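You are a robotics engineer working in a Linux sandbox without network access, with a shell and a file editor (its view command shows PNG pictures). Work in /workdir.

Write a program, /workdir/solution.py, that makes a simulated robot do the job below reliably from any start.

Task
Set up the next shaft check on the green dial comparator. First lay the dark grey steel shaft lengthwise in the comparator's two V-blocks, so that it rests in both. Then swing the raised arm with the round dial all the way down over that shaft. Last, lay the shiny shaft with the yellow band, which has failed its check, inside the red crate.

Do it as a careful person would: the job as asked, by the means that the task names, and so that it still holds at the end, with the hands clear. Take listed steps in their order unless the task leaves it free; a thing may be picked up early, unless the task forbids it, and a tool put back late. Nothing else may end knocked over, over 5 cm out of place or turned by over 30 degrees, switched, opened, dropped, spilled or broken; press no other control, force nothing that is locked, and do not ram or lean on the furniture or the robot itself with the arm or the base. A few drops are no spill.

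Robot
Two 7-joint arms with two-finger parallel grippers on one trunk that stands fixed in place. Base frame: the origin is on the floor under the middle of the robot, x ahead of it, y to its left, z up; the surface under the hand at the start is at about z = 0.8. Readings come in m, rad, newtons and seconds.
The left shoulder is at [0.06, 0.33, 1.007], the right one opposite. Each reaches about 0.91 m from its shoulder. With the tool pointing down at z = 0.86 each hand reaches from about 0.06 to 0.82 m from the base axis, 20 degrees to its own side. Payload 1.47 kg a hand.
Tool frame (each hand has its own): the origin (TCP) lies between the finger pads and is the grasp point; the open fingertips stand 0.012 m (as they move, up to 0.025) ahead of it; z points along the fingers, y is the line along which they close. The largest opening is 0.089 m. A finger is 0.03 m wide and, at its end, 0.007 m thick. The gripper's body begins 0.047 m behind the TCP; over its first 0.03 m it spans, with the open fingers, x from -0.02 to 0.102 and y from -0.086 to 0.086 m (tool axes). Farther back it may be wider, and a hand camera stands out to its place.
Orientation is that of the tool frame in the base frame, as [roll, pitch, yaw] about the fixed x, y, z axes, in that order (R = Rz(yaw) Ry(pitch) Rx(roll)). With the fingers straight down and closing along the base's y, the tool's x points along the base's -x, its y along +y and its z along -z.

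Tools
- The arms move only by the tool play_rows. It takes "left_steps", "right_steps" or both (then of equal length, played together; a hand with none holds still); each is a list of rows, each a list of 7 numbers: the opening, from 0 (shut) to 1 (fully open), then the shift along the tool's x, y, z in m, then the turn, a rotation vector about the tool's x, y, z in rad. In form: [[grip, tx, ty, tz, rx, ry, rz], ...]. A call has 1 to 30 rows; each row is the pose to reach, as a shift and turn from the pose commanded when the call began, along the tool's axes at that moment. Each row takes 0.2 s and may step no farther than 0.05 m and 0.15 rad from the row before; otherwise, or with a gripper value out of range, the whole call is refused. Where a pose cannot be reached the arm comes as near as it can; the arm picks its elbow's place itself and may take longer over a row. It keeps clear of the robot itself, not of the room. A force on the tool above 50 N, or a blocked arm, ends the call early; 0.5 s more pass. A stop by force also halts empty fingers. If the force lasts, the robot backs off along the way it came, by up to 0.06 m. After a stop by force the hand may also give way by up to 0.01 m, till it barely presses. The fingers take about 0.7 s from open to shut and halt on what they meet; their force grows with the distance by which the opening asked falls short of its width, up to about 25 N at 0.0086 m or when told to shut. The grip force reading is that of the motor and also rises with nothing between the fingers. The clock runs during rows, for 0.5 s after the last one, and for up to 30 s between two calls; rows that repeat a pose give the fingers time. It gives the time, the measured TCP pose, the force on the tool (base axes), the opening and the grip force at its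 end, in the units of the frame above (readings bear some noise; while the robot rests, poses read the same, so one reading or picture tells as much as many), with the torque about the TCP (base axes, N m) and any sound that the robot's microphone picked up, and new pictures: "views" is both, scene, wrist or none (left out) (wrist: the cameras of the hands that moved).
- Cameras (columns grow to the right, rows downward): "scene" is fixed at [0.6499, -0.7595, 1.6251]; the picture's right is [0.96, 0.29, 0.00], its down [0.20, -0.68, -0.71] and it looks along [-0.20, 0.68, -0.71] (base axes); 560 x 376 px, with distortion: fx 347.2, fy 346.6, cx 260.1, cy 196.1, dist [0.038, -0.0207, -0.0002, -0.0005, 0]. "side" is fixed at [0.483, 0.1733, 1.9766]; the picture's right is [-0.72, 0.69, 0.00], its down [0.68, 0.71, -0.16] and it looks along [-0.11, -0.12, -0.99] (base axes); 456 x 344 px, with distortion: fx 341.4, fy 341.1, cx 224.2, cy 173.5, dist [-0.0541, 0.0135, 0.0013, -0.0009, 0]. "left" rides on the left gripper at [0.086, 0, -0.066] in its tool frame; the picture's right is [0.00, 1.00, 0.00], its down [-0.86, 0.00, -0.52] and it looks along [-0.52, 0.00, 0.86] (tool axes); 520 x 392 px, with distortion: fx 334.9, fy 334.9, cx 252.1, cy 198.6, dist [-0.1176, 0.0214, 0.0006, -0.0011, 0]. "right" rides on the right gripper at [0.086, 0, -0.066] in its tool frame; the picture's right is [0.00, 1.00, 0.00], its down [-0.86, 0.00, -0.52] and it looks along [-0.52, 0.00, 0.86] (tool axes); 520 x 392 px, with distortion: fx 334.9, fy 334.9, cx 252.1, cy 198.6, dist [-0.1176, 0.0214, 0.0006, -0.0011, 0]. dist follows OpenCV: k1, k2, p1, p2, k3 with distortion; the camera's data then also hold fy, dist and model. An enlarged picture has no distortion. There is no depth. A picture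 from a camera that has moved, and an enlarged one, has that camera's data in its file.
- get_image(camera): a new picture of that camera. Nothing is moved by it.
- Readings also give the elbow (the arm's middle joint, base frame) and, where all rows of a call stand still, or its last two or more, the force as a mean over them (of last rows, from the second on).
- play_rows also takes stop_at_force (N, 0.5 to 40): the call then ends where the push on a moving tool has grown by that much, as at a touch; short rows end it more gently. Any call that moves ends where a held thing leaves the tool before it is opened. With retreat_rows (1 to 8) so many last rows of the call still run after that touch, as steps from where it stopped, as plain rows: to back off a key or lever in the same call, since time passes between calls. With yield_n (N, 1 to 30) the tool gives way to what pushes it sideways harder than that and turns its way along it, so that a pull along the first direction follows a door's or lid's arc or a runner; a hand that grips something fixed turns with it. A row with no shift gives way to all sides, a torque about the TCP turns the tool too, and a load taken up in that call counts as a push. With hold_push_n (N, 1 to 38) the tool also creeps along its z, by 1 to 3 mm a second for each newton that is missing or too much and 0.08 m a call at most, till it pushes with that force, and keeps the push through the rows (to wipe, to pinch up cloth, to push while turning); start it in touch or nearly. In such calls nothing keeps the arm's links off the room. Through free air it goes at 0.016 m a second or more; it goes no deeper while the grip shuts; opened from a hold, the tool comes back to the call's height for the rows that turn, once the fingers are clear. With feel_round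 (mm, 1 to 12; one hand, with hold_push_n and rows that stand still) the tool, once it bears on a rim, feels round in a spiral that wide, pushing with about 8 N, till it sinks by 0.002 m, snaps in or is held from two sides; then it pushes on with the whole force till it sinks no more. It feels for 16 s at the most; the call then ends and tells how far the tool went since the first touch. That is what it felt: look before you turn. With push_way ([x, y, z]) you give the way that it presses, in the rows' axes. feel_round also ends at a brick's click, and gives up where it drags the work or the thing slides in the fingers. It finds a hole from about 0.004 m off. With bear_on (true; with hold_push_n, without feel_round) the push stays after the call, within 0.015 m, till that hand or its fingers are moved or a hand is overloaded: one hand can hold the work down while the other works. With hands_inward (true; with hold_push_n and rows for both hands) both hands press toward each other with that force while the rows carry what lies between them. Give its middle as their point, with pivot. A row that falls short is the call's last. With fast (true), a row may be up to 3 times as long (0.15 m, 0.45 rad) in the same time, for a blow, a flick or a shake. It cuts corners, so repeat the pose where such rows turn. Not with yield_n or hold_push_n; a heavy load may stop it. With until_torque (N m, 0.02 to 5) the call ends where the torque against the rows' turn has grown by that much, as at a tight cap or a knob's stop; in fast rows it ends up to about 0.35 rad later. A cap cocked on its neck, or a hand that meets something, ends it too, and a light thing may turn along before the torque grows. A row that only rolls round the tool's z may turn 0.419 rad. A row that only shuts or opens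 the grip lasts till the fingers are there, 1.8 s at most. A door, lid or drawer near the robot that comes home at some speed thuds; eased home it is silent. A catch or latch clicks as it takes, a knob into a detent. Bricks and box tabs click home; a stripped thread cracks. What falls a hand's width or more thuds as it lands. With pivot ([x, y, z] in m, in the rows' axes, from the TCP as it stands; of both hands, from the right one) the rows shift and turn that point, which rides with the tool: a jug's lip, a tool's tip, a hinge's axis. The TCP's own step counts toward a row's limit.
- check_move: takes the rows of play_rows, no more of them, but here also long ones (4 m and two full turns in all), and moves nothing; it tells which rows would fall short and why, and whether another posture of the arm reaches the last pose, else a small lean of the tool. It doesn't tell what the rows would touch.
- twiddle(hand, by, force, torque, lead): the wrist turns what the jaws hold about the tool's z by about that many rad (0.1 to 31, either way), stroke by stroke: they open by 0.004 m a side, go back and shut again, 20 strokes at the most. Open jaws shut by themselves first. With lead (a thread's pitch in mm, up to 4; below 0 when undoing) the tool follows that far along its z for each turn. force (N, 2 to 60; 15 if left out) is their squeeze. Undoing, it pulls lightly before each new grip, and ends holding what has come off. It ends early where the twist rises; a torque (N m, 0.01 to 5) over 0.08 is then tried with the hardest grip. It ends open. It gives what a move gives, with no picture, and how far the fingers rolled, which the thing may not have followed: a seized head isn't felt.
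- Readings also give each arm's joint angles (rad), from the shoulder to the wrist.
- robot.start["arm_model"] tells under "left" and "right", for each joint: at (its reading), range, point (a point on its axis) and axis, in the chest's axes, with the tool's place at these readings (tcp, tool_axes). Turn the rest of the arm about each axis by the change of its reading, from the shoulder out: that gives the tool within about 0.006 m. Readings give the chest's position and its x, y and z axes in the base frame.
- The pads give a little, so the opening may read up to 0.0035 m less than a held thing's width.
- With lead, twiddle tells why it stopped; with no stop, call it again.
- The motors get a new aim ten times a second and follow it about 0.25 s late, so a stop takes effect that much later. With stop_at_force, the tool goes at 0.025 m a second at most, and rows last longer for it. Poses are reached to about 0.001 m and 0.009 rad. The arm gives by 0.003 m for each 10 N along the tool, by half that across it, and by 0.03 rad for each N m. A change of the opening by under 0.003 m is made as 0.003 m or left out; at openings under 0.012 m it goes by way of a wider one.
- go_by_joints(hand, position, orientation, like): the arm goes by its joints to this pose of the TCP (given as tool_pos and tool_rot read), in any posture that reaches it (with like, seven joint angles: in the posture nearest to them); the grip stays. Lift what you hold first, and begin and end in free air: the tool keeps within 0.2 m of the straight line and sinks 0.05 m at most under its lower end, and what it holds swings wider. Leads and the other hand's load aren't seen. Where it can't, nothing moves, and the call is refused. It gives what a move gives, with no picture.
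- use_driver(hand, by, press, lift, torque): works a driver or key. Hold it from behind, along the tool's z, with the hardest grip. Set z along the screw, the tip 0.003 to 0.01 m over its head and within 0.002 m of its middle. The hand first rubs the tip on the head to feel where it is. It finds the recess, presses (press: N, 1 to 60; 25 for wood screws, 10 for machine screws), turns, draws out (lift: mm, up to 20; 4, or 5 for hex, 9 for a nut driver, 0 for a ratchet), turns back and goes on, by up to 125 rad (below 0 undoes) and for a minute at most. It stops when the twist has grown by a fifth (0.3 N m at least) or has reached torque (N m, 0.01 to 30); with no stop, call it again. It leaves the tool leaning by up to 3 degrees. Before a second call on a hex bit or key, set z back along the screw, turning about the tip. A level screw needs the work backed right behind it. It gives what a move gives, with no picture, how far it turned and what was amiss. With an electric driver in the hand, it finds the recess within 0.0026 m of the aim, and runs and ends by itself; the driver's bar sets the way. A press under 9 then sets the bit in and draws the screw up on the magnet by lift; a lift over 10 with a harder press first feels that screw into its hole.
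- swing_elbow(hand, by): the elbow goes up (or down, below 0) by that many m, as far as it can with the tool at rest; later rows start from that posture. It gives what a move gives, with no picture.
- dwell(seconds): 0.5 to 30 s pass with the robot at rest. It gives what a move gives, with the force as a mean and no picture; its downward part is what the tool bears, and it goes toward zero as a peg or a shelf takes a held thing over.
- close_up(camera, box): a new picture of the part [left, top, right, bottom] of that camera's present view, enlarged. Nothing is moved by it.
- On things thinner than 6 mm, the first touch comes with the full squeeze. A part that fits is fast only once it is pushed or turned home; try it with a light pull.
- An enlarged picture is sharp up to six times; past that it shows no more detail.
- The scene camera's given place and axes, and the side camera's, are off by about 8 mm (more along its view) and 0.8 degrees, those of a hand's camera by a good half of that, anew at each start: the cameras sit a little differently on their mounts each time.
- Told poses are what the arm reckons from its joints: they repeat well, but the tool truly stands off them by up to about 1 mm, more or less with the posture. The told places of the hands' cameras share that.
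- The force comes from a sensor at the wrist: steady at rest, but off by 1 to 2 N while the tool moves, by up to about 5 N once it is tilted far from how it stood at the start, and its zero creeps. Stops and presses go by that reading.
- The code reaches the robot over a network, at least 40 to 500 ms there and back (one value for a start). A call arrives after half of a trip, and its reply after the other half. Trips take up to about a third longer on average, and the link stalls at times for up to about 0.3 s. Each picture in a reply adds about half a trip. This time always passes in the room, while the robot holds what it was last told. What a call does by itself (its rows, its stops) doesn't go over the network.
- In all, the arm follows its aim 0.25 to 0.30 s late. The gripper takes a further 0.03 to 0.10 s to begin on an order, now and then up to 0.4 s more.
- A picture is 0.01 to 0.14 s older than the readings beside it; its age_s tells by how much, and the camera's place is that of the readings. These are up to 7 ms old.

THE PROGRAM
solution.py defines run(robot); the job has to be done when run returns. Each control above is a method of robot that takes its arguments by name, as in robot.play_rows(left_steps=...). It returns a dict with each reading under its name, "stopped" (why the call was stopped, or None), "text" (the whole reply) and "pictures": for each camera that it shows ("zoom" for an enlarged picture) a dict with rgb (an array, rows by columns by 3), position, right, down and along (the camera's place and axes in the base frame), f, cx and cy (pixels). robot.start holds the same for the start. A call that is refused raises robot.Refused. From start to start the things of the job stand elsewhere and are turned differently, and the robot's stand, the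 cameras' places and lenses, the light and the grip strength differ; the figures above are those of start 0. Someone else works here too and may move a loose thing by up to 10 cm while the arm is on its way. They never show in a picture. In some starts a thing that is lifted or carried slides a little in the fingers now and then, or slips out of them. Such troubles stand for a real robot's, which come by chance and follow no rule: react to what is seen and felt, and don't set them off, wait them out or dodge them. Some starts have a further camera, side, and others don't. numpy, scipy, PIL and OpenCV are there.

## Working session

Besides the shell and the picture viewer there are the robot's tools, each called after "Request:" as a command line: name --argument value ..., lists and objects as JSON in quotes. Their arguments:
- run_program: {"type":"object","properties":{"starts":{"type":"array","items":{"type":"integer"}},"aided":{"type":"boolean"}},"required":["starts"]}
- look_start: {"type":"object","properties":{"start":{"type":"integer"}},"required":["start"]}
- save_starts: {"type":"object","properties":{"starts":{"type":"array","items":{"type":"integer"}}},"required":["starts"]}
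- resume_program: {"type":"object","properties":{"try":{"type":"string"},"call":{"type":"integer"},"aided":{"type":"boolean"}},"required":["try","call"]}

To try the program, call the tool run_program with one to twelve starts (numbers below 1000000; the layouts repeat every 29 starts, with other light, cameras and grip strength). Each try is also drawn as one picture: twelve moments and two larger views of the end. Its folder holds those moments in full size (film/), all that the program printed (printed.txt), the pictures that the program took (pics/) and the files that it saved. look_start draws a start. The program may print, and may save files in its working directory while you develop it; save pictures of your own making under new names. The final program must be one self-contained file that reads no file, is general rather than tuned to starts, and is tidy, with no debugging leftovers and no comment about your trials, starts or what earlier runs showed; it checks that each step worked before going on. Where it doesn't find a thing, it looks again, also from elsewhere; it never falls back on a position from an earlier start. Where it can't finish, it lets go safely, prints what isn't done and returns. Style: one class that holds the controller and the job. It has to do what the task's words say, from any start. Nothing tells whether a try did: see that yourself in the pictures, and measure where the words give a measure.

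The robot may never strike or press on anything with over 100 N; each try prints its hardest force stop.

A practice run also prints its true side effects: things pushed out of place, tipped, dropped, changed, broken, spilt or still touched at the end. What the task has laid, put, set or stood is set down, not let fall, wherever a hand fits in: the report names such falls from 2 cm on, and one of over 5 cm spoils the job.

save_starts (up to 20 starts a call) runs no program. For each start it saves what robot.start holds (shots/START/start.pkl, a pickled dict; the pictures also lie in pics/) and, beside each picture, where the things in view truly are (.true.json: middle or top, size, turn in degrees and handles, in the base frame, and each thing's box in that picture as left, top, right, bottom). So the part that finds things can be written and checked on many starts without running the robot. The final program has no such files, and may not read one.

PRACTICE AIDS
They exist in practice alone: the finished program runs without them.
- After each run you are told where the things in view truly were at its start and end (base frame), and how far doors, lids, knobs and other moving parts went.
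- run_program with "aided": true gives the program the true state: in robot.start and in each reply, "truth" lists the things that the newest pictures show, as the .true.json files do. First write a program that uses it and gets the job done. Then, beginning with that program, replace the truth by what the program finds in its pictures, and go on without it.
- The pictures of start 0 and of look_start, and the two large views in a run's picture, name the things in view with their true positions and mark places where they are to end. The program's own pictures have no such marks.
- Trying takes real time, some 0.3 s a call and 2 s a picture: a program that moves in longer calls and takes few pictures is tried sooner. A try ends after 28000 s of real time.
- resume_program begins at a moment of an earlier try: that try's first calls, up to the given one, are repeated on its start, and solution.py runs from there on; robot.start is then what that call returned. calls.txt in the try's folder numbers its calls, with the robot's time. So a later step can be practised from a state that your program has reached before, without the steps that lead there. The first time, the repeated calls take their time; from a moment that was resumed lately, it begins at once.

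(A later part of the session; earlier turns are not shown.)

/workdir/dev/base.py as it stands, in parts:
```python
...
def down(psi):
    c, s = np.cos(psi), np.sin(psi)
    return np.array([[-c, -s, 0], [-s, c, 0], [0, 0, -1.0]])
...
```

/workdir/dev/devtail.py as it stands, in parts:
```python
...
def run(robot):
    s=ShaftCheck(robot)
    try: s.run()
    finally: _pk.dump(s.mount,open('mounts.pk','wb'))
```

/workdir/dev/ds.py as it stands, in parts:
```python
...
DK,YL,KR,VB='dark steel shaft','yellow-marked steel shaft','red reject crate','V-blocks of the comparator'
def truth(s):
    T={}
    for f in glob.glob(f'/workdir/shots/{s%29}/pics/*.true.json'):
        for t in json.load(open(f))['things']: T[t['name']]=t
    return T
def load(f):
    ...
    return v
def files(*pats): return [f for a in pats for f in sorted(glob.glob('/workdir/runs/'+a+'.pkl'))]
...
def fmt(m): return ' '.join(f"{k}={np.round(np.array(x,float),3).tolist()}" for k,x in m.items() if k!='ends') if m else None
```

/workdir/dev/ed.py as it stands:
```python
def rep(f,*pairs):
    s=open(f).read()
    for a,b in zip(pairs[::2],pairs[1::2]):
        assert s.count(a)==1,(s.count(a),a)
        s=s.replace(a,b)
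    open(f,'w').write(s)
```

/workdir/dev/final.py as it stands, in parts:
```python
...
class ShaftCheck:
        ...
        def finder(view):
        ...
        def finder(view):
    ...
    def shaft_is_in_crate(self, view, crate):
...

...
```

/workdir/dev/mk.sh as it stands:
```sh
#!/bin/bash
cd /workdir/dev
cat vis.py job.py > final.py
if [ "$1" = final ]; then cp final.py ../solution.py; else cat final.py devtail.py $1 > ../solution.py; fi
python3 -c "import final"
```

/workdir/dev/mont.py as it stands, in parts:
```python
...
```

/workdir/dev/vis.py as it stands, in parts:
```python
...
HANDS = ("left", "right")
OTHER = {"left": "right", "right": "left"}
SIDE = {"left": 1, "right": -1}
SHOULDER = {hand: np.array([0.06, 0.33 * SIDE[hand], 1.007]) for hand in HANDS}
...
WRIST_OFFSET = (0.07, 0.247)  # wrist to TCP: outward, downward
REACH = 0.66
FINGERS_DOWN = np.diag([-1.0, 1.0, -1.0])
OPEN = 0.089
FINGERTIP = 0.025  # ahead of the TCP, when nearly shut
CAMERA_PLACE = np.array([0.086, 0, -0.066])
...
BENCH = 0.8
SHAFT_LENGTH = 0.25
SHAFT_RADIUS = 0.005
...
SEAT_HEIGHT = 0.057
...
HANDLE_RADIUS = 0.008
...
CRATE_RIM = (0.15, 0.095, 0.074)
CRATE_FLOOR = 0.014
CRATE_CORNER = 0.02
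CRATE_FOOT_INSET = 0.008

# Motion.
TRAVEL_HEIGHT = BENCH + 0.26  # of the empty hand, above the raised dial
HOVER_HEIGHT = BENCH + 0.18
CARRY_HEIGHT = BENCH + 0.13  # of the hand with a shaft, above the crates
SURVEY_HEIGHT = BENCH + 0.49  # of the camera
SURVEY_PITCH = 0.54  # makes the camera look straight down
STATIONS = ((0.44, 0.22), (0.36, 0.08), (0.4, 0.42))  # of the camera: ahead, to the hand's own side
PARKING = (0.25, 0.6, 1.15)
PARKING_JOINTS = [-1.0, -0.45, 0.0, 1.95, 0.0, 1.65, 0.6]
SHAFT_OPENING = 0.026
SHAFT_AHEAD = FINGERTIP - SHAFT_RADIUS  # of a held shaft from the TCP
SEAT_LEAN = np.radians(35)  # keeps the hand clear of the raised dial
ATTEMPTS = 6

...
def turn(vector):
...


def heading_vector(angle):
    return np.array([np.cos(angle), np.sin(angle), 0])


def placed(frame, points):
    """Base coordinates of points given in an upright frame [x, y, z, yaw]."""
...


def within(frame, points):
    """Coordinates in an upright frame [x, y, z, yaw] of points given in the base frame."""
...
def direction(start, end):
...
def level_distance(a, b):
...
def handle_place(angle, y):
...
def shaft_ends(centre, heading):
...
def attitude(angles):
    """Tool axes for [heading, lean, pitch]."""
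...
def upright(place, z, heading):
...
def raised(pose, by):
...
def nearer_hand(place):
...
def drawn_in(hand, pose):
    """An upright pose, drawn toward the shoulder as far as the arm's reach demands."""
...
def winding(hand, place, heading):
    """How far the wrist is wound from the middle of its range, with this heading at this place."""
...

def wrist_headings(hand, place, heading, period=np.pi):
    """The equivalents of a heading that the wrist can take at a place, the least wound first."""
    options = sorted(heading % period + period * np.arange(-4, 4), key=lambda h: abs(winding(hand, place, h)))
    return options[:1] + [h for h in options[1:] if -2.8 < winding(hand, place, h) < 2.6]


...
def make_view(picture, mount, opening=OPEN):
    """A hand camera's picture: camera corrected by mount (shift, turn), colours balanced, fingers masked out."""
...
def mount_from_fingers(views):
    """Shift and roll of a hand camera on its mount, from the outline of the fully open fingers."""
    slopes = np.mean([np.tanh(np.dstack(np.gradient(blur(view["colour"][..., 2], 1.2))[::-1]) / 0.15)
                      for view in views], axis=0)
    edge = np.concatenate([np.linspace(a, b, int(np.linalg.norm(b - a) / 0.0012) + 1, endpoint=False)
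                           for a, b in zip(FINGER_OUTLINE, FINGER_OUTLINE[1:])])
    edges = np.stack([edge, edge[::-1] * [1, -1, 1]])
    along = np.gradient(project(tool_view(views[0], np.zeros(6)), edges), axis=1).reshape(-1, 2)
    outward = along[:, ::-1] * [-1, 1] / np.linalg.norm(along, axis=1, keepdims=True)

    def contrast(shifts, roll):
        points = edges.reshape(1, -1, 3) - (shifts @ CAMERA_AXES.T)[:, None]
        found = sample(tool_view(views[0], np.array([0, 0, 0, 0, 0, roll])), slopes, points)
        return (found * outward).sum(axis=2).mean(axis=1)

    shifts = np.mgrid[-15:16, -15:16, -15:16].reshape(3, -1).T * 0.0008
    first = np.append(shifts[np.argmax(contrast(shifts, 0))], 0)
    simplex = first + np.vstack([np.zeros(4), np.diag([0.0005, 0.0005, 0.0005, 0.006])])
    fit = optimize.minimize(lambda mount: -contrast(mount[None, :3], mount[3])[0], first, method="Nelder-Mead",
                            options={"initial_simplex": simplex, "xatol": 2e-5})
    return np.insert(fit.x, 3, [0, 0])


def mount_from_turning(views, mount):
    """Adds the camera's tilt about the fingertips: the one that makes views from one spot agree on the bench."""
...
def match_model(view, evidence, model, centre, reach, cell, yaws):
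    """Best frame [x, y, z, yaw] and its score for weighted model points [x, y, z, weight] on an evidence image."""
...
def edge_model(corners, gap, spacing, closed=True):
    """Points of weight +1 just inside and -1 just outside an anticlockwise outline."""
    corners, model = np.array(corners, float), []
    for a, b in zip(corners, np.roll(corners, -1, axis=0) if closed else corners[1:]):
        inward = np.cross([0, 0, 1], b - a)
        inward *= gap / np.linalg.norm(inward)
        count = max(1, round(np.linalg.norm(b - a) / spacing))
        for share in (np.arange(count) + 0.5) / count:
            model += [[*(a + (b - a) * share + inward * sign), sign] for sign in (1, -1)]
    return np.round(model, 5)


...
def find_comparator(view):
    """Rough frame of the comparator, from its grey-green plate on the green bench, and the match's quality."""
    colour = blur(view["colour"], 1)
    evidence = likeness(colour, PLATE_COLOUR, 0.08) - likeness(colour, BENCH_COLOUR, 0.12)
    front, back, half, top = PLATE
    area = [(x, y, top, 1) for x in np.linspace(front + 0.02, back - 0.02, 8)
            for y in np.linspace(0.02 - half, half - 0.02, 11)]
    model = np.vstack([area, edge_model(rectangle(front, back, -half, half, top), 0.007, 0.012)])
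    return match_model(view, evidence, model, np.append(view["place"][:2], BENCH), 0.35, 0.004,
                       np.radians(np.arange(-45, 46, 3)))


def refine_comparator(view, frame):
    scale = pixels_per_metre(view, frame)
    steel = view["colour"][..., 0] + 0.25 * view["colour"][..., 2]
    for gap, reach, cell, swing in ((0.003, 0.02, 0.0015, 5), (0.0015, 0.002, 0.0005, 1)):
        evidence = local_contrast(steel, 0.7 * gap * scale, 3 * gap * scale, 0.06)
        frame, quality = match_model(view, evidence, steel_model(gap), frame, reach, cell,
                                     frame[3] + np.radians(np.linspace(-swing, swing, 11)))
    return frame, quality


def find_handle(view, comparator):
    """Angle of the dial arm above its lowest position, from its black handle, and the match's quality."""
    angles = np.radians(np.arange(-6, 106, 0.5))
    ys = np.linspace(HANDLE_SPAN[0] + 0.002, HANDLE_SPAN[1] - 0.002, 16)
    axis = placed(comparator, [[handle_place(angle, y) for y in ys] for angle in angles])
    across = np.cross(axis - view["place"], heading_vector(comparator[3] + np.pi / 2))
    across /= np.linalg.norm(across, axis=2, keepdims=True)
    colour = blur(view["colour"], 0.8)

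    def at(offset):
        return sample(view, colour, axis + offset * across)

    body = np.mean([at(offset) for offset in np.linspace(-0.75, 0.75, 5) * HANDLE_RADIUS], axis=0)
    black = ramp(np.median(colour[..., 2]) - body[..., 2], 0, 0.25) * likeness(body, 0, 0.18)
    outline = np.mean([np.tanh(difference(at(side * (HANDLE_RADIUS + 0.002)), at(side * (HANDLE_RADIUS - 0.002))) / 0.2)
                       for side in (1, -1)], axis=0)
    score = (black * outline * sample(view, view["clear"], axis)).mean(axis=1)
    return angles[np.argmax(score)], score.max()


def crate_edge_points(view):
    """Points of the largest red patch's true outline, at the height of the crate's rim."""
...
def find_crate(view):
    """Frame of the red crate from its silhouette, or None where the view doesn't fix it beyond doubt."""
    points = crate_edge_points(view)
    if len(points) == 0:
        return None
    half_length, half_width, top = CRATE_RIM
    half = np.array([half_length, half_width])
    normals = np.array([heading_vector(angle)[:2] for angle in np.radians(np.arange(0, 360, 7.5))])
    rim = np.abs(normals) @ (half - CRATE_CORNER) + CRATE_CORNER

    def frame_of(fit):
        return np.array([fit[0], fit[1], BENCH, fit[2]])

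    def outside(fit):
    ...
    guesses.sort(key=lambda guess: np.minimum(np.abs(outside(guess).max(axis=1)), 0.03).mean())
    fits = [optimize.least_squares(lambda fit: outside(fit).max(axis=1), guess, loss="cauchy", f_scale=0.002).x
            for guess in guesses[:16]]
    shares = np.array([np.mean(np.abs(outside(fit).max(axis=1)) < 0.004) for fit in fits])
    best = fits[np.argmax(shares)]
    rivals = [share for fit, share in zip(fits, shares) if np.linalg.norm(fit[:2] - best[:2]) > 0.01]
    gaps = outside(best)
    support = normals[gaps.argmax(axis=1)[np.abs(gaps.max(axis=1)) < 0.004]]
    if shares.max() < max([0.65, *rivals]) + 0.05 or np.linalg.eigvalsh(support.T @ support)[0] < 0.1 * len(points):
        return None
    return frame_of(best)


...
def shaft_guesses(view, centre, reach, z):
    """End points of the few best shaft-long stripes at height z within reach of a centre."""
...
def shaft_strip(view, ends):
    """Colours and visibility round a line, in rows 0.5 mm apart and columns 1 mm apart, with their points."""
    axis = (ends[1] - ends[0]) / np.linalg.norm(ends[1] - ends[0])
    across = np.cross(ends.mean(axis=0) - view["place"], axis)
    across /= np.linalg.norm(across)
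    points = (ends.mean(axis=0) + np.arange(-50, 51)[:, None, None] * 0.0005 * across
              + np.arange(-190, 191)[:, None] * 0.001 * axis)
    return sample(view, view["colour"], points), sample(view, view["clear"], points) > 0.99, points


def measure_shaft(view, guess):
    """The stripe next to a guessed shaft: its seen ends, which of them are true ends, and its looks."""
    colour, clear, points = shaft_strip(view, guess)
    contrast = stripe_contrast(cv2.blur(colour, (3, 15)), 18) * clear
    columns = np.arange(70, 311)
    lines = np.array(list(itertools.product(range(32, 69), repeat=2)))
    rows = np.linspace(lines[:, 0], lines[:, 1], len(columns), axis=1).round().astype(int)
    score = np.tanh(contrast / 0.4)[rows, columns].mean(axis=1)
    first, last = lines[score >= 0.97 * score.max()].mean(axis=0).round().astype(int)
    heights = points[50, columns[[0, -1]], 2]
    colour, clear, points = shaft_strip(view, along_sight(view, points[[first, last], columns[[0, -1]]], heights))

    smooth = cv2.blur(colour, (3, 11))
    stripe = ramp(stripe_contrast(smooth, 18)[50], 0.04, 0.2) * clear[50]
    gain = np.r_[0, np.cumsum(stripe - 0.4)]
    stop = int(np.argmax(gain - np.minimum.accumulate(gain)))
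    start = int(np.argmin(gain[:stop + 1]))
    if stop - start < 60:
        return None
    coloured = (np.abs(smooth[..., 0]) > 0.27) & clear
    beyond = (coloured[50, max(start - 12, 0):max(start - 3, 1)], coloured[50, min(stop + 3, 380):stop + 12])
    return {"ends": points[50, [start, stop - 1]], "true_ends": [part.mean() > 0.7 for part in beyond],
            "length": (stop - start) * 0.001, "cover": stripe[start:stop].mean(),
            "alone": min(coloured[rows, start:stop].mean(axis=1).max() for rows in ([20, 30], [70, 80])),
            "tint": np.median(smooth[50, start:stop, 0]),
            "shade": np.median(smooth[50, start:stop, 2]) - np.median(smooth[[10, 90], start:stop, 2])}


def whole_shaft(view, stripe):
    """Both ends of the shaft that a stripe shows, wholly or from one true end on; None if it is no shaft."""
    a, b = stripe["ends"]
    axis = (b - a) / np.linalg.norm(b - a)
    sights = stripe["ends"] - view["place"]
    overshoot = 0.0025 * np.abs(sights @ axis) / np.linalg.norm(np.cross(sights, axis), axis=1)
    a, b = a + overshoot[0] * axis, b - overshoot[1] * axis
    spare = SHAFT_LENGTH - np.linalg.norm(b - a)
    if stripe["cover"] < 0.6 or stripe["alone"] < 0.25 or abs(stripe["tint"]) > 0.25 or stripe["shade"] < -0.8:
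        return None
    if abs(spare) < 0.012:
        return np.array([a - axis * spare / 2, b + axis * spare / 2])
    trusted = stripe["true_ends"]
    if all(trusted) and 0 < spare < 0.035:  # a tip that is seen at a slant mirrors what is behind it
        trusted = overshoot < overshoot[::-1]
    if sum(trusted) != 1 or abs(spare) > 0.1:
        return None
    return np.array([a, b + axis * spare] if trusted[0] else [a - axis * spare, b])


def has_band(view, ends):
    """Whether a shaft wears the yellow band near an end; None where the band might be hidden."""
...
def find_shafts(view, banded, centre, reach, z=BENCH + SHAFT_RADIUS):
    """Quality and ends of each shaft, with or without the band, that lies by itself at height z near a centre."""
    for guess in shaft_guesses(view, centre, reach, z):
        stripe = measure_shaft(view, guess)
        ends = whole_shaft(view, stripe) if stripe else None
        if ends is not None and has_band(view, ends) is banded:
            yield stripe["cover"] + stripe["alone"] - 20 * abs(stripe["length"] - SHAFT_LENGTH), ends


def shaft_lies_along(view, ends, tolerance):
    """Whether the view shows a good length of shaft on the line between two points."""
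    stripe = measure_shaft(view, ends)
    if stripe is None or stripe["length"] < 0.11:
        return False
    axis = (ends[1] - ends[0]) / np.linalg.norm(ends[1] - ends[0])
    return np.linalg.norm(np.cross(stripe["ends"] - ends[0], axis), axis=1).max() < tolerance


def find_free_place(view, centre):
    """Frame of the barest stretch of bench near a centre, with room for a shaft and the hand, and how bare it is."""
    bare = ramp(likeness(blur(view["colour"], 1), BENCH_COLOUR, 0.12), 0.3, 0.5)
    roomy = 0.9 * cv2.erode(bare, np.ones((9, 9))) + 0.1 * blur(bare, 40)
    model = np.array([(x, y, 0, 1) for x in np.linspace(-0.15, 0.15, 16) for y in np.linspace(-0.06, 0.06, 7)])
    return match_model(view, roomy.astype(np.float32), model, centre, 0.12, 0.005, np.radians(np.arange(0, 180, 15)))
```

```bash
cd /workdir/dev; python3 - <<'E'
from ed import rep
rep('vis.py',
'(0.0015, 0.002, 0.0005, 1)','(0.002, 0.003, 0.0005, 1.5)',
'''            "tint": np.median(smooth[50, start:stop, 0]),
''','''            "tint": np.median(smooth[50, start:stop, :2], axis=0),
''',
'''    if stripe["cover"] < 0.6 or stripe["alone"] < 0.25 or abs(stripe["tint"]) > 0.25 or stripe["shade"] < -0.8:
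        return None
''','',
'''    a, b = stripe["ends"]
    axis = (b - a) / np.linalg.norm(b - a)
''','''    redness, blueness = stripe["tint"]
    if stripe["cover"] < 0.6 or stripe["alone"] < 0.25 or stripe["shade"] < -0.8 or redness > 0.45 or blueness < -0.2:
        return None
    a, b = stripe["ends"]
    axis = unit(b - a)
''',
'''def heading_vector(angle):''','''def unit(vector):
    return vector / np.linalg.norm(vector, axis=-1, keepdims=True)


def heading_vector(angle):''',
'''    outward = along[:, ::-1] * [-1, 1] / np.linalg.norm(along, axis=1, keepdims=True)''','''    outward = unit(along)[:, ::-1] * [-1, 1]''',
'''        inward = np.cross([0, 0, 1], b - a)
        inward *= gap / np.linalg.norm(inward)
''','''        inward = gap * unit(np.cross([0, 0, 1], b - a))
''',
'''    across = np.cross(axis - view["place"], heading_vector(comparator[3] + np.pi / 2))
    across /= np.linalg.norm(across, axis=2, keepdims=True)
''','''    across = unit(np.cross(axis - view["place"], heading_vector(comparator[3] + np.pi / 2)))
''',
'''    axis = (ends[1] - ends[0]) / np.linalg.norm(ends[1] - ends[0])
    across = np.cross(ends.mean(axis=0) - view["place"], axis)
    across /= np.linalg.norm(across)
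''','''    axis = unit(ends[1] - ends[0])
    across = unit(np.cross(ends.mean(axis=0) - view["place"], axis))
''',
'''    axis = (ends[1] - ends[0]) / np.linalg.norm(ends[1] - ends[0])
    return np.linalg.norm(np.cross(stripe["ends"] - ends[0], axis), axis=1).max() < tolerance
''','''    return np.linalg.norm(np.cross(stripe["ends"] - ends[0], unit(ends[1] - ends[0])), axis=1).max() < 0.007
''',
'def shaft_lies_along(view, ends, tolerance):','def shaft_lies_along(view, ends):',
'''def shaft_lies_along(view''','''def triangulate_shaft(side_eye, side_ends, eye, ends):
    """The ends seen from an eye, lifted off the bench if a sighting from the side shows the shaft raised or aslant."""
    normal, rays = np.cross(*(side_ends - side_eye)), ends - eye
    crossings = eye + rays * ((side_eye - eye) @ normal / (rays @ normal))[:, None]
    near, far = sorted(crossings, key=lambda end: level_distance(end, eye))
    lift = crossings[:, 2] - ends[:, 2]
    if lift.min() > -0.01 and 0.008 < lift.max() < 0.13 and abs(np.linalg.norm(far - near) - SHAFT_LENGTH) < 0.06:
        return np.array([near, near + SHAFT_LENGTH * unit(far - near)])
    return ends


def shaft_lies_along(view''',
'''    trusted = stripe["true_ends"]
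''','''    trusted = stripe["true_ends"]
    if all(trusted) and spare < 0:  # it lies higher than assumed, and so looks longer
        return np.array([a, b])
''',
'''def wrist_headings(hand, place, heading, period=np.pi):
    """The equivalents of a heading that the wrist can take at a place, the least wound first."""
    options = sorted(heading % period + period * np.arange(-4, 4), key=lambda h: abs(winding(hand, place, h)))
    return options[:1] + [h for h in options[1:] if -2.8 < winding(hand, place, h) < 2.6]
''','''def unwound(hand, place, heading):
    """The equivalent of a heading that lies within the wrist's range."""
    return heading - SIDE[hand] * 2 * np.pi * np.round(winding(hand, place, heading) / (2 * np.pi))


def both_ways(hand, place, heading):
    return [unwound(hand, place, heading + half) for half in (0, np.pi)]
''',
'''SHAFT_OPENING = 0.026
''','''VIEWPOINTS = ((-0.04, -0.085, 0.26), (-0.08, -0.06, 0.26), (-0.02, -0.12, 0.27))  # of the TCP, by the comparator
TURNING_ROOM = 0.18  # in front of the V-blocks, for a held shaft to swing clear of the dial
SHAFT_OPENING = 0.026
''',
'ATTEMPTS = 6','ATTEMPTS = 8')
E
cat > job.py <<'E'


# ---------------------------------------------------------------- controller and job

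def require(condition, complaint):
    if not condition:
        raise RuntimeError(complaint)


def best_of(findings):
    """The finding of highest quality among pairs of quality and finding, or None."""
    return max(findings, key=lambda pair: pair[0], default=(0, None))[1]


class ShaftCheck:
    """Works with one hand at a time, the other one parked, and does the job in checked steps."""

    def __init__(self, robot):
        self.robot = robot
        self.readings = dict(robot.start)
        self.opening = dict.fromkeys(HANDS, OPEN)
        self.hand = None
        self.mounts = {}
        self.surveys = []
        self.comparator = None
        self.holding = False
        self.dropped = False
        self.resting_pose = None  # where on the bench the held shaft can be put back
        self.setbacks = 0

    # ------------------------------------------------------------ moving

    def reading(self, name):
        return np.array(self.readings[f"{self.hand}_{name}"])

    def axes(self):
        return Rotation.from_euler("xyz", self.reading("tool_rot")).as_matrix()

    def pose(self):
        """The measured pose; its heading counts the whole turns that the wrist's last joint has made."""
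        place, wound = self.reading("tool_pos"), self.reading("joint angles")[6]
        heading, lean, pitch = Rotation.from_matrix(FINGERS_DOWN @ self.axes()).as_euler("ZXY") * [-1, 1, 1]
        turns = np.round((wound - winding(self.hand, place, heading)) / (2 * np.pi))
        return np.r_[place, heading + SIDE[self.hand] * 2 * np.pi * turns, lean, pitch]

    def grips(self, radius):
        return abs(self.reading("grip_width") - 2 * radius) < 0.004

    def play(self, steps, **options):
        """Plays rows of shift and turn, minding a held shaft; gives the reason for a stop, if any."""
        rows = [[self.opening[self.hand] / OPEN, *map(float, step)] for step in steps]
        self.readings.update(self.robot.play_rows(**{f"{self.hand}_steps": rows}, **options))
        if self.holding and not self.grips(SHAFT_RADIUS):
            self.holding, self.dropped = False, True
            raise RuntimeError("the shaft slipped out of the fingers")
        return self.readings["stopped"]

    def set_fingers(self, opening):
        self.opening[self.hand] = opening
        self.play([np.zeros(6)])

    def move(self, *poses, step=0.035, touch=None):
        """Goes through poses; with touch (N) it ends at such a push, and tells whether it did."""
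        path = [self.pose()]
        for pose in poses:
            change = pose - path[-1]
            count = int(max(np.linalg.norm(change[:3]) / step, np.abs(change[3:]).sum() / 0.13)) + 1
            path += list(np.linspace(path[-1], pose, count + 1)[1:])
        for first in range(1, len(path), ROWS):
            place, axes = self.reading("tool_pos"), self.axes()
            steps = [np.r_[(pose[:3] - place) @ axes, Rotation.from_matrix(axes.T @ attitude(pose[3:])).as_rotvec()]
                     for pose in path[first:first + ROWS]]
            stopped = self.play(steps, **({"stop_at_force": touch} if touch else {}))
            if stopped:
                require(touch, stopped)
                return True
        require(np.linalg.norm(self.reading("tool_pos") - path[-1][:3]) < 0.01, "the hand fell short of its goal")
        return False

    def approach(self, pose, step=0.005):
        require(not self.move(pose, step=step, touch=4), "the hand met something on its way")

    def touch_down(self, pose, beyond):
        """Lowers the hand to a pose, or so far beyond it, until it bears; tells whether it does."""
        self.approach(raised(pose, 0.01), step=0.003)
        return self.move(raised(pose, -beyond), step=0.001, touch=3)

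    def back_off(self, z):
        """Draws the hand back along its fingers, up to height z."""
        pose, fingers = self.pose(), self.axes()[:, 2]
        if pose[2] < z - 0.005:
            self.move(np.r_[pose[:3] + fingers * (z - pose[2]) / fingers[2], pose[3:]], step=0.02)

    def travel(self, pose, opening=OPEN):
        """Takes the empty hand to a pose, passing above the dial; an arm that has wound itself up is parked first."""
        if np.abs(self.reading("joint angles")[[0, 2, 4]]).max() > 2.3:
            self.park()
        self.back_off(HOVER_HEIGHT)
        self.opening[self.hand] = opening
        above = [drawn_in(self.hand, raised(end, TRAVEL_HEIGHT - end[2]))
                 for end in (self.pose(), pose) if end[2] < TRAVEL_HEIGHT - 0.005]
        self.move(*above, pose)

    def park(self):
        """Takes the empty hand aside, into a posture in which no joint is near its end."""
        self.back_off(HOVER_HEIGHT)
        pose, side = self.pose(), SIDE[self.hand]
        if pose[2] < TRAVEL_HEIGHT + 0.03:
            self.move(drawn_in(self.hand, raised(pose, TRAVEL_HEIGHT + 0.05 - pose[2])))
        x, y, z = PARKING
        self.readings.update(self.robot.go_by_joints(hand=self.hand, position=[x, side * y, z],
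                                                     orientation=[np.pi, 0, side * np.pi / 2], like=PARKING_JOINTS))
        require(not self.readings["stopped"], "the hand was stopped on its way aside")

    def use(self, hand):
        """Makes this the working hand: the other one is parked, and this one's camera calibrated."""
        if hand != self.hand:
            self.hand = OTHER[hand]
            self.park()
            self.hand = hand
        if hand not in self.mounts:
            self.survey(STATIONS[0])

    # ------------------------------------------------------------ looking

    def picture(self):
        return self.robot.get_image(camera=self.hand)["pictures"][self.hand]

    def look(self):
        return make_view(self.picture(), self.mounts[self.hand], self.reading("grip_width"))

    def aim_down(self, place, heading):
        """Holds the camera high above a place, looking straight down."""
        angles = [heading, 0, SURVEY_PITCH]
        self.travel(np.r_[[place[0], place[1], SURVEY_HEIGHT] - attitude(angles) @ CAMERA_PLACE, angles])

    def survey(self, station):
        """Takes three turned views from above a station; a hand's first such views calibrate its camera."""
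        side, pictures = SIDE[self.hand], []
        for quarter in (3, 2, 1) if side * self.pose()[3] > np.pi else (1, 2, 3):
            self.aim_down([station[0], side * station[1]], side * quarter * np.pi / 2)
            pictures.append(self.picture())
        if self.hand not in self.mounts:
            views = [make_view(picture, np.zeros(6)) for picture in pictures]
            self.mounts[self.hand] = mount_from_turning(views, mount_from_fingers(views))
        self.surveys += [make_view(picture, self.mounts[self.hand]) for picture in pictures]

    def search(self, name, finder, first_hand):
        """The best that a finder sees in the surveys at hand, or else from one station after another."""
        searched = 0
        for station, hand in [(None, None), *itertools.product(STATIONS, (first_hand, OTHER[first_hand]))]:
            if station:
                self.use(hand)
                if len(self.surveys) == searched:
                    self.survey(station)
            found = best_of(pair for view in self.surveys[searched:] for pair in finder(view))
            if found is not None:
                return found
            searched = len(self.surveys)
        raise RuntimeError(f"the {name} is nowhere to be seen")

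    def hover(self, centre, heading, height=HOVER_HEIGHT, aside=0.0):
        """Looks along a shaft that lies at a centre, from above its near end."""
        place = centre - 0.07 * heading_vector(heading) + aside * heading_vector(heading + np.pi / 2)
        self.travel(drawn_in(self.hand, upright(place, height, heading)))
        return self.look()

    # ------------------------------------------------------------ handling shafts

    def grasp_heading(self, centre, heading):
        """The better way round to hold a shaft: camera clear of the comparator and in reach, wrist little wound."""
        def cost(option):
            camera = centre[:3] - 0.1 * heading_vector(option)
            return (max(0, 0.15 - level_distance(camera, self.comparator))
                    + max(0, level_distance(camera, SHOULDER[self.hand]) - REACH - 0.02)
                    + 0.005 * abs(winding(self.hand, centre, option)))
        return min(both_ways(self.hand, centre, heading), key=cost)

    def home_in(self, ends, banded):
        """Looks at a shaft from beside and from above, following it if it was moved; gives the pose that grasps it."""
        for aside in (0.08, -0.08, 0.08):
            centre = ends.mean(axis=0)
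            heading = self.grasp_heading(centre, direction(*ends))
            views = [self.hover(centre, heading, TRAVEL_HEIGHT, aside), self.hover(centre, heading)]
            beside, above = (best_of(find_shafts(view, banded, centre, 0.14)) for view in views)
            require(beside is not None or above is not None, "the shaft isn't where it was seen")
            if beside is None or above is None:
                ends = beside if above is None else above
            else:
                ends = triangulate_shaft(views[0]["place"], beside, views[1]["place"], above)
            near, far = sorted(ends, key=lambda end: end @ heading_vector(heading))
            skew = (direction(near, far) - heading + np.pi) % (2 * np.pi) - np.pi
            if level_distance(ends.mean(axis=0), centre) < 0.02 and abs(skew) < 0.15:
                angles = [heading + skew, 0, np.arcsin(unit(near - far)[2])]
                return np.r_[ends.mean(axis=0) - SHAFT_AHEAD * attitude(angles)[:, 2], angles]
        raise RuntimeError("the shaft doesn't lie still")

    def pick_up(self, ends, banded):
        grasp = self.home_in(ends, banded)
        self.opening[self.hand] = SHAFT_OPENING
        self.move(raised(grasp, HOVER_HEIGHT - grasp[2]))
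        self.approach(raised(grasp, 0.016))
        ends = grasp[:3] + shaft_ends([0, 0, SHAFT_AHEAD], 0) @ attitude(grasp[3:]).T
        require(shaft_lies_along(self.look(), ends), "the shaft isn't between the fingers")
        self.touch_down(grasp, 0.006)
        self.set_fingers(0)
        require(self.grips(SHAFT_RADIUS), "the fingers didn't close on the shaft")
        self.holding, self.dropped = True, False
        if self.resting_pose is None or grasp[2] < BENCH + FINGERTIP + 0.003:
            self.resting_pose = grasp
        self.back_off(max(CARRY_HEIGHT, grasp[2] + 0.06))

    def with_turning_room(self, pose):
        """A pose made upright and drawn back from the comparator, far enough for a held shaft to turn."""
        crowding = max(0, within(self.comparator, pose[:3])[0] + TURNING_ROOM)
        return upright(pose[:3] - crowding * heading_vector(self.comparator[3]), pose[2], pose[3])

    def carry(self, pose):
        """Takes the held shaft to a pose, turning it only where it can't meet the comparator."""
        self.move(self.with_turning_room(self.pose()), self.with_turning_room(pose), pose)

    def release(self):
        self.holding = False
        self.set_fingers(SHAFT_OPENING)

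    def lay_down(self, pose):
        require(self.touch_down(pose, 0.012), "nothing is there to take the shaft")
        self.release()

    def pass_on(self, ends, banded):
        """Lays a shaft on a free part of the bench that both hands reach; gives its ends there."""
        self.use(nearer_hand(ends.mean(axis=0)))
        middle = np.array([SHARED_REACH, 0, BENCH])
        self.aim_down(middle, SIDE[self.hand] * np.pi)
        place, bareness = find_free_place(self.look(), middle)
        require(bareness > 0.95, "there is no free place to pass the shaft on")
        self.pick_up(ends, banded)
        heading = self.grasp_heading(place, place[3])
        self.carry(upright(place, CARRY_HEIGHT, heading))
        self.lay_down(upright(place, BENCH + FINGERTIP, heading))
        return shaft_ends(place[:3] + [0, 0, SHAFT_RADIUS], heading)

    def fetch(self, banded, goal, hands):
        """Finds a shaft and picks it up with one of the given hands that also reaches the goal."""
        ends = self.search("shaft", lambda view: find_shafts(view, banded, view["place"], 0.36), "right")

        def stretch(hand):
            return max(level_distance(place, SHOULDER[hand]) for place in (ends.mean(axis=0), goal))

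        if min(map(stretch, hands)) > REACH:
            ends = self.pass_on(ends, banded)
        self.use(min(hands, key=stretch))
        self.pick_up(ends, banded)

    # ------------------------------------------------------------ at the comparator

    def comparator_pose(self, point, lean, ahead=0.0):
        """The pose, along the V-blocks, that has a point of the comparator's frame so far ahead of the TCP."""
        angles = [unwound(self.hand, self.comparator, self.comparator[3] + np.pi / 2), lean, 0]
        return np.r_[placed(self.comparator, point) - ahead * attitude(angles)[:, 2], angles]

    def handle_pose(self, angle, ahead=0.012):
        """The pose that holds the dial arm's handle; the hand leans more as the arm comes down."""
        return self.comparator_pose(handle_place(angle, -0.063), np.pi / 4 - angle / 3, ahead)

    def inspect(self):
        """Looks at the comparator from close by, from elsewhere after a setback, and measures its frame anew."""
        if self.comparator is None:
            self.comparator = self.search("comparator", find_comparator, "right")
        self.use(nearer_hand(self.comparator))
        self.travel(self.comparator_pose(VIEWPOINTS[self.setbacks % len(VIEWPOINTS)], np.radians(12)))
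        view = self.look()
        self.comparator = refine_comparator(view, self.comparator)
        require(self.comparator is not None, "the comparator isn't where it was seen")
        return view

    def shaft_is_seated(self, view):
        return shaft_lies_along(view, placed(self.comparator, shaft_ends([0, 0, SEAT_HEIGHT], np.pi / 2)))

    def arm_angle(self, view):
        angle, quality = find_handle(view, self.comparator)
        require(quality > 0.3, "the dial arm's handle can't be made out")
        return angle

    def seat_dark_shaft(self):
        if self.shaft_is_seated(self.inspect()):
            return
        self.fetch(False, self.comparator, [self.hand])
        self.carry(self.comparator_pose([-TURNING_ROOM, 0, CARRY_HEIGHT - BENCH], 0))
        self.move(self.comparator_pose([-0.1, 0, SEAT_HEIGHT + 0.033], SEAT_LEAN, SHAFT_AHEAD))
        seat = self.comparator_pose([0, 0, SEAT_HEIGHT], SEAT_LEAN, SHAFT_AHEAD)
        self.approach(raised(seat, 0.028))
        self.lay_down(seat)
        require(self.shaft_is_seated(self.inspect()), "the shaft doesn't rest in both V-blocks")

    def lower_dial_arm(self):
        angle, nearly_down = self.arm_angle(self.inspect()), np.radians(8)
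        self.travel(self.handle_pose(angle, 0.09), opening=0.04)
        self.approach(self.handle_pose(angle))
        self.set_fingers(2 * HANDLE_RADIUS - 0.003)  # a light grip, in which the handle can roll
        if angle > nearly_down:
            self.move(*map(self.handle_pose, np.linspace(angle, nearly_down, 20)))
        stopped = self.move(*map(self.handle_pose, np.arange(min(angle, nearly_down), -0.2, -0.015)), touch=5)
        self.release()
        view = self.inspect()
        require(stopped and self.arm_angle(view) < np.radians(6), "the dial arm isn't all the way down")
        require(self.shaft_is_seated(view), "the shaft has left the V-blocks")

    # ------------------------------------------------------------ at the crate

    def crate_heading(self, crate):
        """The diagonal of the crate along which the hand comes in most directly, with the wrist not overwound."""
        options = [heading for skew in (-CRATE_DIAGONAL, CRATE_DIAGONAL)
                   for heading in both_ways(self.hand, crate, crate[3] + skew)
                   if abs(winding(self.hand, crate, heading)) < 2.6]
        return min(options, key=lambda heading: level_distance(crate[:3] - 0.1 * heading_vector(heading), self.pose()))

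    def carry_to_crate(self, crate):
        """Brings the held shaft up to the crate, following that if it was moved; gives its frame."""
        for rise in (0.02, 0.08, 0.16, 0.08):
            heading = self.crate_heading(crate)
            place = crate[:3] - 0.1 * heading_vector(heading)
            self.carry(drawn_in(self.hand, upright(place, CARRY_HEIGHT + rise, heading)))
            seen = best_of(find_crate(self.look()))
            if seen is not None:
                if level_distance(seen, crate) < 0.015:
                    return seen
                crate = seen
        raise RuntimeError("the crate isn't where it was seen")

    def reject_banded_shaft(self):
        crate = self.search("red crate", find_crate, "left")
        if any(shaft_is_in_crate(view, crate) for view in self.surveys):
            if not self.dropped:
                return
            self.dropped = False  # it fell in: one try at laying it properly
        self.fetch(True, crate, HANDS)
        crate = self.carry_to_crate(crate)
        heading = self.crate_heading(crate)
        self.carry(upright(crate, CARRY_HEIGHT, heading))
        self.lay_down(upright(crate, BENCH + CRATE_FLOOR + FINGERTIP, heading))
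        require(shaft_is_in_crate(self.hover(crate[:3], heading), crate), "the shaft isn't seen in the crate")

    # ------------------------------------------------------------ the job

    def let_go(self):
        """Frees the hand after a setback; a held shaft is set down where it was taken from the bench."""
        if self.holding:
            self.back_off(CARRY_HEIGHT)
            self.carry(upright(self.resting_pose, CARRY_HEIGHT, self.resting_pose[3]))
            self.move(raised(self.resting_pose, -0.015), step=0.002, touch=6)
        if self.opening[self.hand] < SHAFT_OPENING:
            self.release()

    def withdraw(self):
        self.let_go()
        self.park()

    def attempt(self, action):
        """Tries an action until it works, each new try with a free hand and a new look; tells whether it did."""
        for number in range(ATTEMPTS):
            try:
                if number:
                    self.let_go()
                action()
                return True
            except (RuntimeError, self.robot.Refused) as trouble:
                print(f"Setback: {trouble}.")
                self.setbacks += 1
                self.surveys = []
        return False

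    def run(self):
        steps = {"lay the dark shaft in the V-blocks": self.seat_dark_shaft,
                 "swing the dial arm down": self.lower_dial_arm,
                 "lay the banded shaft in the red crate": self.reject_banded_shaft}
        undone = list(steps)
        while undone and self.attempt(steps[undone[0]]):
            undone.pop(0)
        if not self.attempt(self.withdraw):
            undone.append("take the hands clear")
        print("Not done: " + "; ".join(undone) + "." if undone else "All three steps are done.")


def run(robot):
    ShaftCheck(robot).run()
E
python3 - <<'E'
from ed import rep
rep('vis.py',
'''REACH = 0.66
''','''REACH = 0.66  # level, from the shoulder, with the fingers down
SHARED_REACH = 0.39  # ahead of the robot, the middle of what both hands reach
''',
'''ATTEMPTS = 8''','''ROWS = 22  # to a call, so that its whole turn stays below half a circle
ATTEMPTS = 8''',
'''CRATE_FOOT_INSET = 0.008
''','''CRATE_FOOT_INSET = 0.008
CRATE_DIAGONAL = np.radians(25)
''',
'''    """Rough frame of the comparator, from its grey-green plate on the green bench, and the match's quality."""''',
'''    """Yields quality and rough frame of the comparator, if its grey-green plate shows on the green bench."""''',
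'''    return match_model(view, evidence, model, np.append(view["place"][:2], BENCH), 0.35, 0.004,
                       np.radians(np.arange(-45, 46, 3)))
''','''    frame, quality = match_model(view, evidence, model, np.append(view["place"][:2], BENCH), 0.35, 0.004,
                                 np.radians(np.arange(-45, 46, 3)))
    if quality > 0.45:
        yield quality, frame
''',
'''def refine_comparator(view, frame):
''','''def refine_comparator(view, frame):
    """Exact frame of the comparator from its bare steel, or None if that isn't near the rough frame."""
''',
'''                                     frame[3] + np.radians(np.linspace(-swing, swing, 11)))
    return frame, quality
''','''                                     frame[3] + np.radians(np.linspace(-swing, swing, 11)))
    return frame if quality > 0.12 else None
''',
'''    """Frame of the red crate from its silhouette, or None where the view doesn't fix it beyond doubt."""
    points = crate_edge_points(view)
    if len(points) == 0:
        return None
''','''    """Yields quality and frame of the red crate, if its silhouette in this view fixes it beyond doubt."""
    points = crate_edge_points(view)
    if len(points) == 0:
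        return
''',
'''    if shares.max() < max([0.65, *rivals]) + 0.05 or np.linalg.eigvalsh(support.T @ support)[0] < 0.1 * len(points):
        return None
    return frame_of(best)
''','''    firmness = np.linalg.eigvalsh(support.T @ support)[0] / len(points)
    if shares.max() > max([0.65, *rivals]) + 0.05 and firmness > 0.1:
        yield firmness, frame_of(best)
''',
'''    """Quality and ends of each shaft, with or without the band, that lies by itself at height z near a centre."""''',
'''    """Yields quality and ends of each shaft, banded or not, that lies by itself at height z near a centre."""''',
'''def find_free_place(''','''def shaft_is_in_crate(view, crate):
    found = find_shafts(view, True, crate, 0.05, BENCH + CRATE_FLOOR + SHAFT_RADIUS)
    return any((np.abs(within(crate, ends)[:, :2]) < np.subtract(CRATE_RIM[:2], 0.012)).all() for _, ends in found)


def find_free_place(''')
rep('devtail.py',"s.mount,","s.mounts,")
E
./mk.sh
cat > t9.py <<'E'
# every shaft candidate in surveys / homein views, against the layout's truth
from ds import *
from multiprocessing import Pool
def job(f):
    v=load(f);T=truth(v['start']);o=[]
    c,reach=(v['place'],.36)
    for g in shaft_guesses(v,c,reach,.805):
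        m=measure_shaft(v,g);e=whole_shaft(v,m) if m else None
        if e is None: continue
        b=has_band(v,e);ds={n:level_distance(e.mean(0),T[n].get('centre') or T[n]['top']) for n in (DK,YL,VB,KR)};n=min(ds,key=ds.get)
        ok=ds[n]<.012 and (n,b) in((DK,False),(YL,True))
        q=m["cover"] + m["alone"] - 20 * abs(m["length"] - SHAFT_LENGTH)
        o.append(n[0]+f'{q:.1f}' if ok else '?' if b is None else f"\n   BAD {v['name']} {n[0]} {ds[n]:.3f} at {e.mean(0)[:2]} band={b} q={q:.2f} {fmt(m)}\n")
    return v['start'],v['p']['hand'][0]+f.split('_')[-1][0]+'['+','.join(o)+']'
last=None
for s,t in Pool(2).map(job,files(*sys.argv[1:])):
    if s!=last: print('\n',s,end=' ');last=s
    print(t,end=' ')
E
time python3 t9.py '007*/*round' '008_start[56]*/*survey' '008_start84/[012]*survey' '009_start11[02]/*survey' '009_start101/*survey' '009_start96/*survey' '009_start109/0*survey'
```

```text
 10 lr[] lr[] lr[] rr[y2.0,d2.0] rr[d2.0,y1.1] rr[d2.0,y2.0] 
 1005 lr[
   BAD 007s1005/01_round r 0.138 at [0.193 0.252] band=False q=0.46 true_ends=[1.0, 1.0] length=0.224 cover=0.64 alone=0.339 tint=[0.397, -0.052] shade=-0.674
] lr[?] lr[] rr[d2.0,y1.8] rr[d2.0,y1.7] rr[d2.0,y1.7] 
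 20007 lr[] lr[] lr[] rr[d2.0,y1.8] rr[d2.0,y2.0] rr[y2.0,d2.0] 
 300018 lr[] lr[] lr[] rr[d2.0,y2.0] rr[d2.0,y2.0] rr[y1.9,d2.0] 
 35 lr[] lr[] lr[] rr[d2.0,y1.4] rr[d2.0] rr[d2.0] 
 41 lr[
   BAD 007s41/01_round r 0.116 at [0.217 0.227] band=False q=0.56 true_ends=[1.0, 1.0] length=0.317 cover=0.975 alone=0.924 tint=[0.377, 0.033] shade=0.556
] lr[
   BAD 007s41/02_round r 0.115 at [0.218 0.225] band=False q=1.56 true_ends=[0.0, 1.0] length=0.27 cover=0.966 alone=0.989 tint=[0.377, 0.024] shade=0.754
,?,?] lr[] rr[d2.0,y1.2] rr[y1.3,?] rr[d2.0] 
 58 rs[y2.0,d1.9,
   BAD 008s58/01_survey V 0.219 at [ 0.837 -0.124] band=False q=-0.28 true_ends=[1.0, 0.0] length=0.19 cover=0.634 alone=0.289 tint=[0.02, -0.022] shade=0.416
] rs[d1.8,y1.5] rs[y2.0,d1.9] ls[] ls[] ls[] ls[
   BAD 008s58/20_survey r 0.008 at [0.395 0.4  ] band=True q=1.82 true_ends=[1.0, 1.0] length=0.259 cover=1.0 alone=1.0 tint=[0.266, -0.024] shade=-0.07
] ls[?] ls[
   BAD 008s58/22_survey r 0.007 at [0.394 0.401] band=True q=1.82 true_ends=[1.0, 1.0] length=0.259 cover=1.0 alone=1.0 tint=[0.236, -0.019] shade=-0.029
] 
 59 rs[d2.0,y2.0] rs[d2.0,y1.3] rs[d2.0,y2.0] ls[] ls[y1.6] ls[] ls[
   BAD 008s59/17_survey r 0.006 at [0.351 0.245] band=True q=1.74 true_ends=[1.0, 1.0] length=0.262 cover=0.984 alone=1.0 tint=[0.283, -0.013] shade=-0.071
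] ls[
   BAD 008s59/18_survey r 0.006 at [0.351 0.246] band=True q=1.76 true_ends=[1.0, 1.0] length=0.261 cover=0.977 alone=1.0 tint=[0.287, -0.018] shade=-0.055
] ls[
   BAD 008s59/19_survey r 0.006 at [0.351 0.246] band=True q=1.75 true_ends=[1.0, 1.0] length=0.262 cover=0.994 alone=1.0 tint=[0.287, -0.015] shade=-0.085
] 
 64 rs[d2.0,y1.4] rs[d2.0] rs[d2.0] ls[] ls[] ls[] ls[
   BAD 008s64/17_survey r 0.001 at [0.37  0.336] band=True q=1.82 true_ends=[1.0, 1.0] length=0.259 cover=1.0 alone=1.0 tint=[0.262, -0.025] shade=-0.094
] ls[
   BAD 008s64/18_survey r 0.001 at [0.37  0.337] band=True q=1.82 true_ends=[1.0, 1.0] length=0.259 cover=1.0 alone=1.0 tint=[0.255, -0.028] shade=-0.093
] ls[
   BAD 008s64/19_survey r 0.002 at [0.369 0.336] band=True q=1.82 true_ends=[1.0, 1.0] length=0.259 cover=1.0 alone=1.0 tint=[0.237, -0.028] shade=-0.088
] 
 84 rs[d2.0,y1.9] rs[d2.0,y2.0] rs[d2.0,y2.0] ls[] ls[] ls[] ls[] ls[] ls[] ls[] ls[] ls[] ls[] ls[] ls[] ls[] ls[] ls[] ls[] ls[] ls[] 
 110 rs[d2.0,y2.0] rs[d2.0,y2.0] rs[y2.0,?] 
 112 rs[d2.0,y2.0] rs[d1.9,y1.9] rs[d1.9,y1.9] ls[] ls[] ls[] 
 101 rs[y1.6,?] rs[d2.0,y1.7] rs[y1.7,?] ls[] ls[] ls[] 
 96 rs[d2.0,y2.0] rs[d1.9,y2.0] rs[d2.0,y2.0] 
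 109 rs[d2.0,y2.0] rs[d2.0,y2.0] rs[d2.0,y2.0] 
real	2m4.962s
user	3m52.330s
sys	0m2.081s
```

```bash
cd /workdir/dev; python3 - <<'E'
from ed import rep
rep('vis.py',
'''    redness, blueness = stripe["tint"]
    if stripe["cover"] < 0.6 or stripe["alone"] < 0.25 or stripe["shade"] < -0.8 or redness > 0.45 or blueness < -0.2:
        return None
''','',
'''def whole_shaft(view, stripe):''','''def is_lone_steel(stripe, banded):
    """Whether a stripe looks like a shaft by itself; only the shiny, banded one may mirror much of the red crate."""
    redness, blueness = stripe["tint"]
    grey = redness < (0.45 if banded else 0.22) and blueness > -0.2 and stripe["shade"] > -0.8
    return grey and stripe["cover"] > 0.75 and stripe["alone"] > 0.25


def whole_shaft(view, stripe):''',
'''        ends = whole_shaft(view, stripe) if stripe else None''','''        ends = whole_shaft(view, stripe) if stripe and is_lone_steel(stripe, banded) else None''')
rep('job.py',
'''        searched = 0
        for station, hand in [(None, None), *itertools.product(STATIONS, (first_hand, OTHER[first_hand]))]:
''','''        first, searched = self.setbacks // 2 % len(STATIONS), 0
        tour = itertools.product(STATIONS[first:] + STATIONS[:first], (first_hand, OTHER[first_hand]))
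        for station, hand in [(None, None), *tour]:
''')
rep('t9.py',"        b=has_band(v,e);","        b=has_band(v,e)\n        if not is_lone_steel(m,b): continue\n        ")
E
./mk.sh
```

```text
(no output)
```

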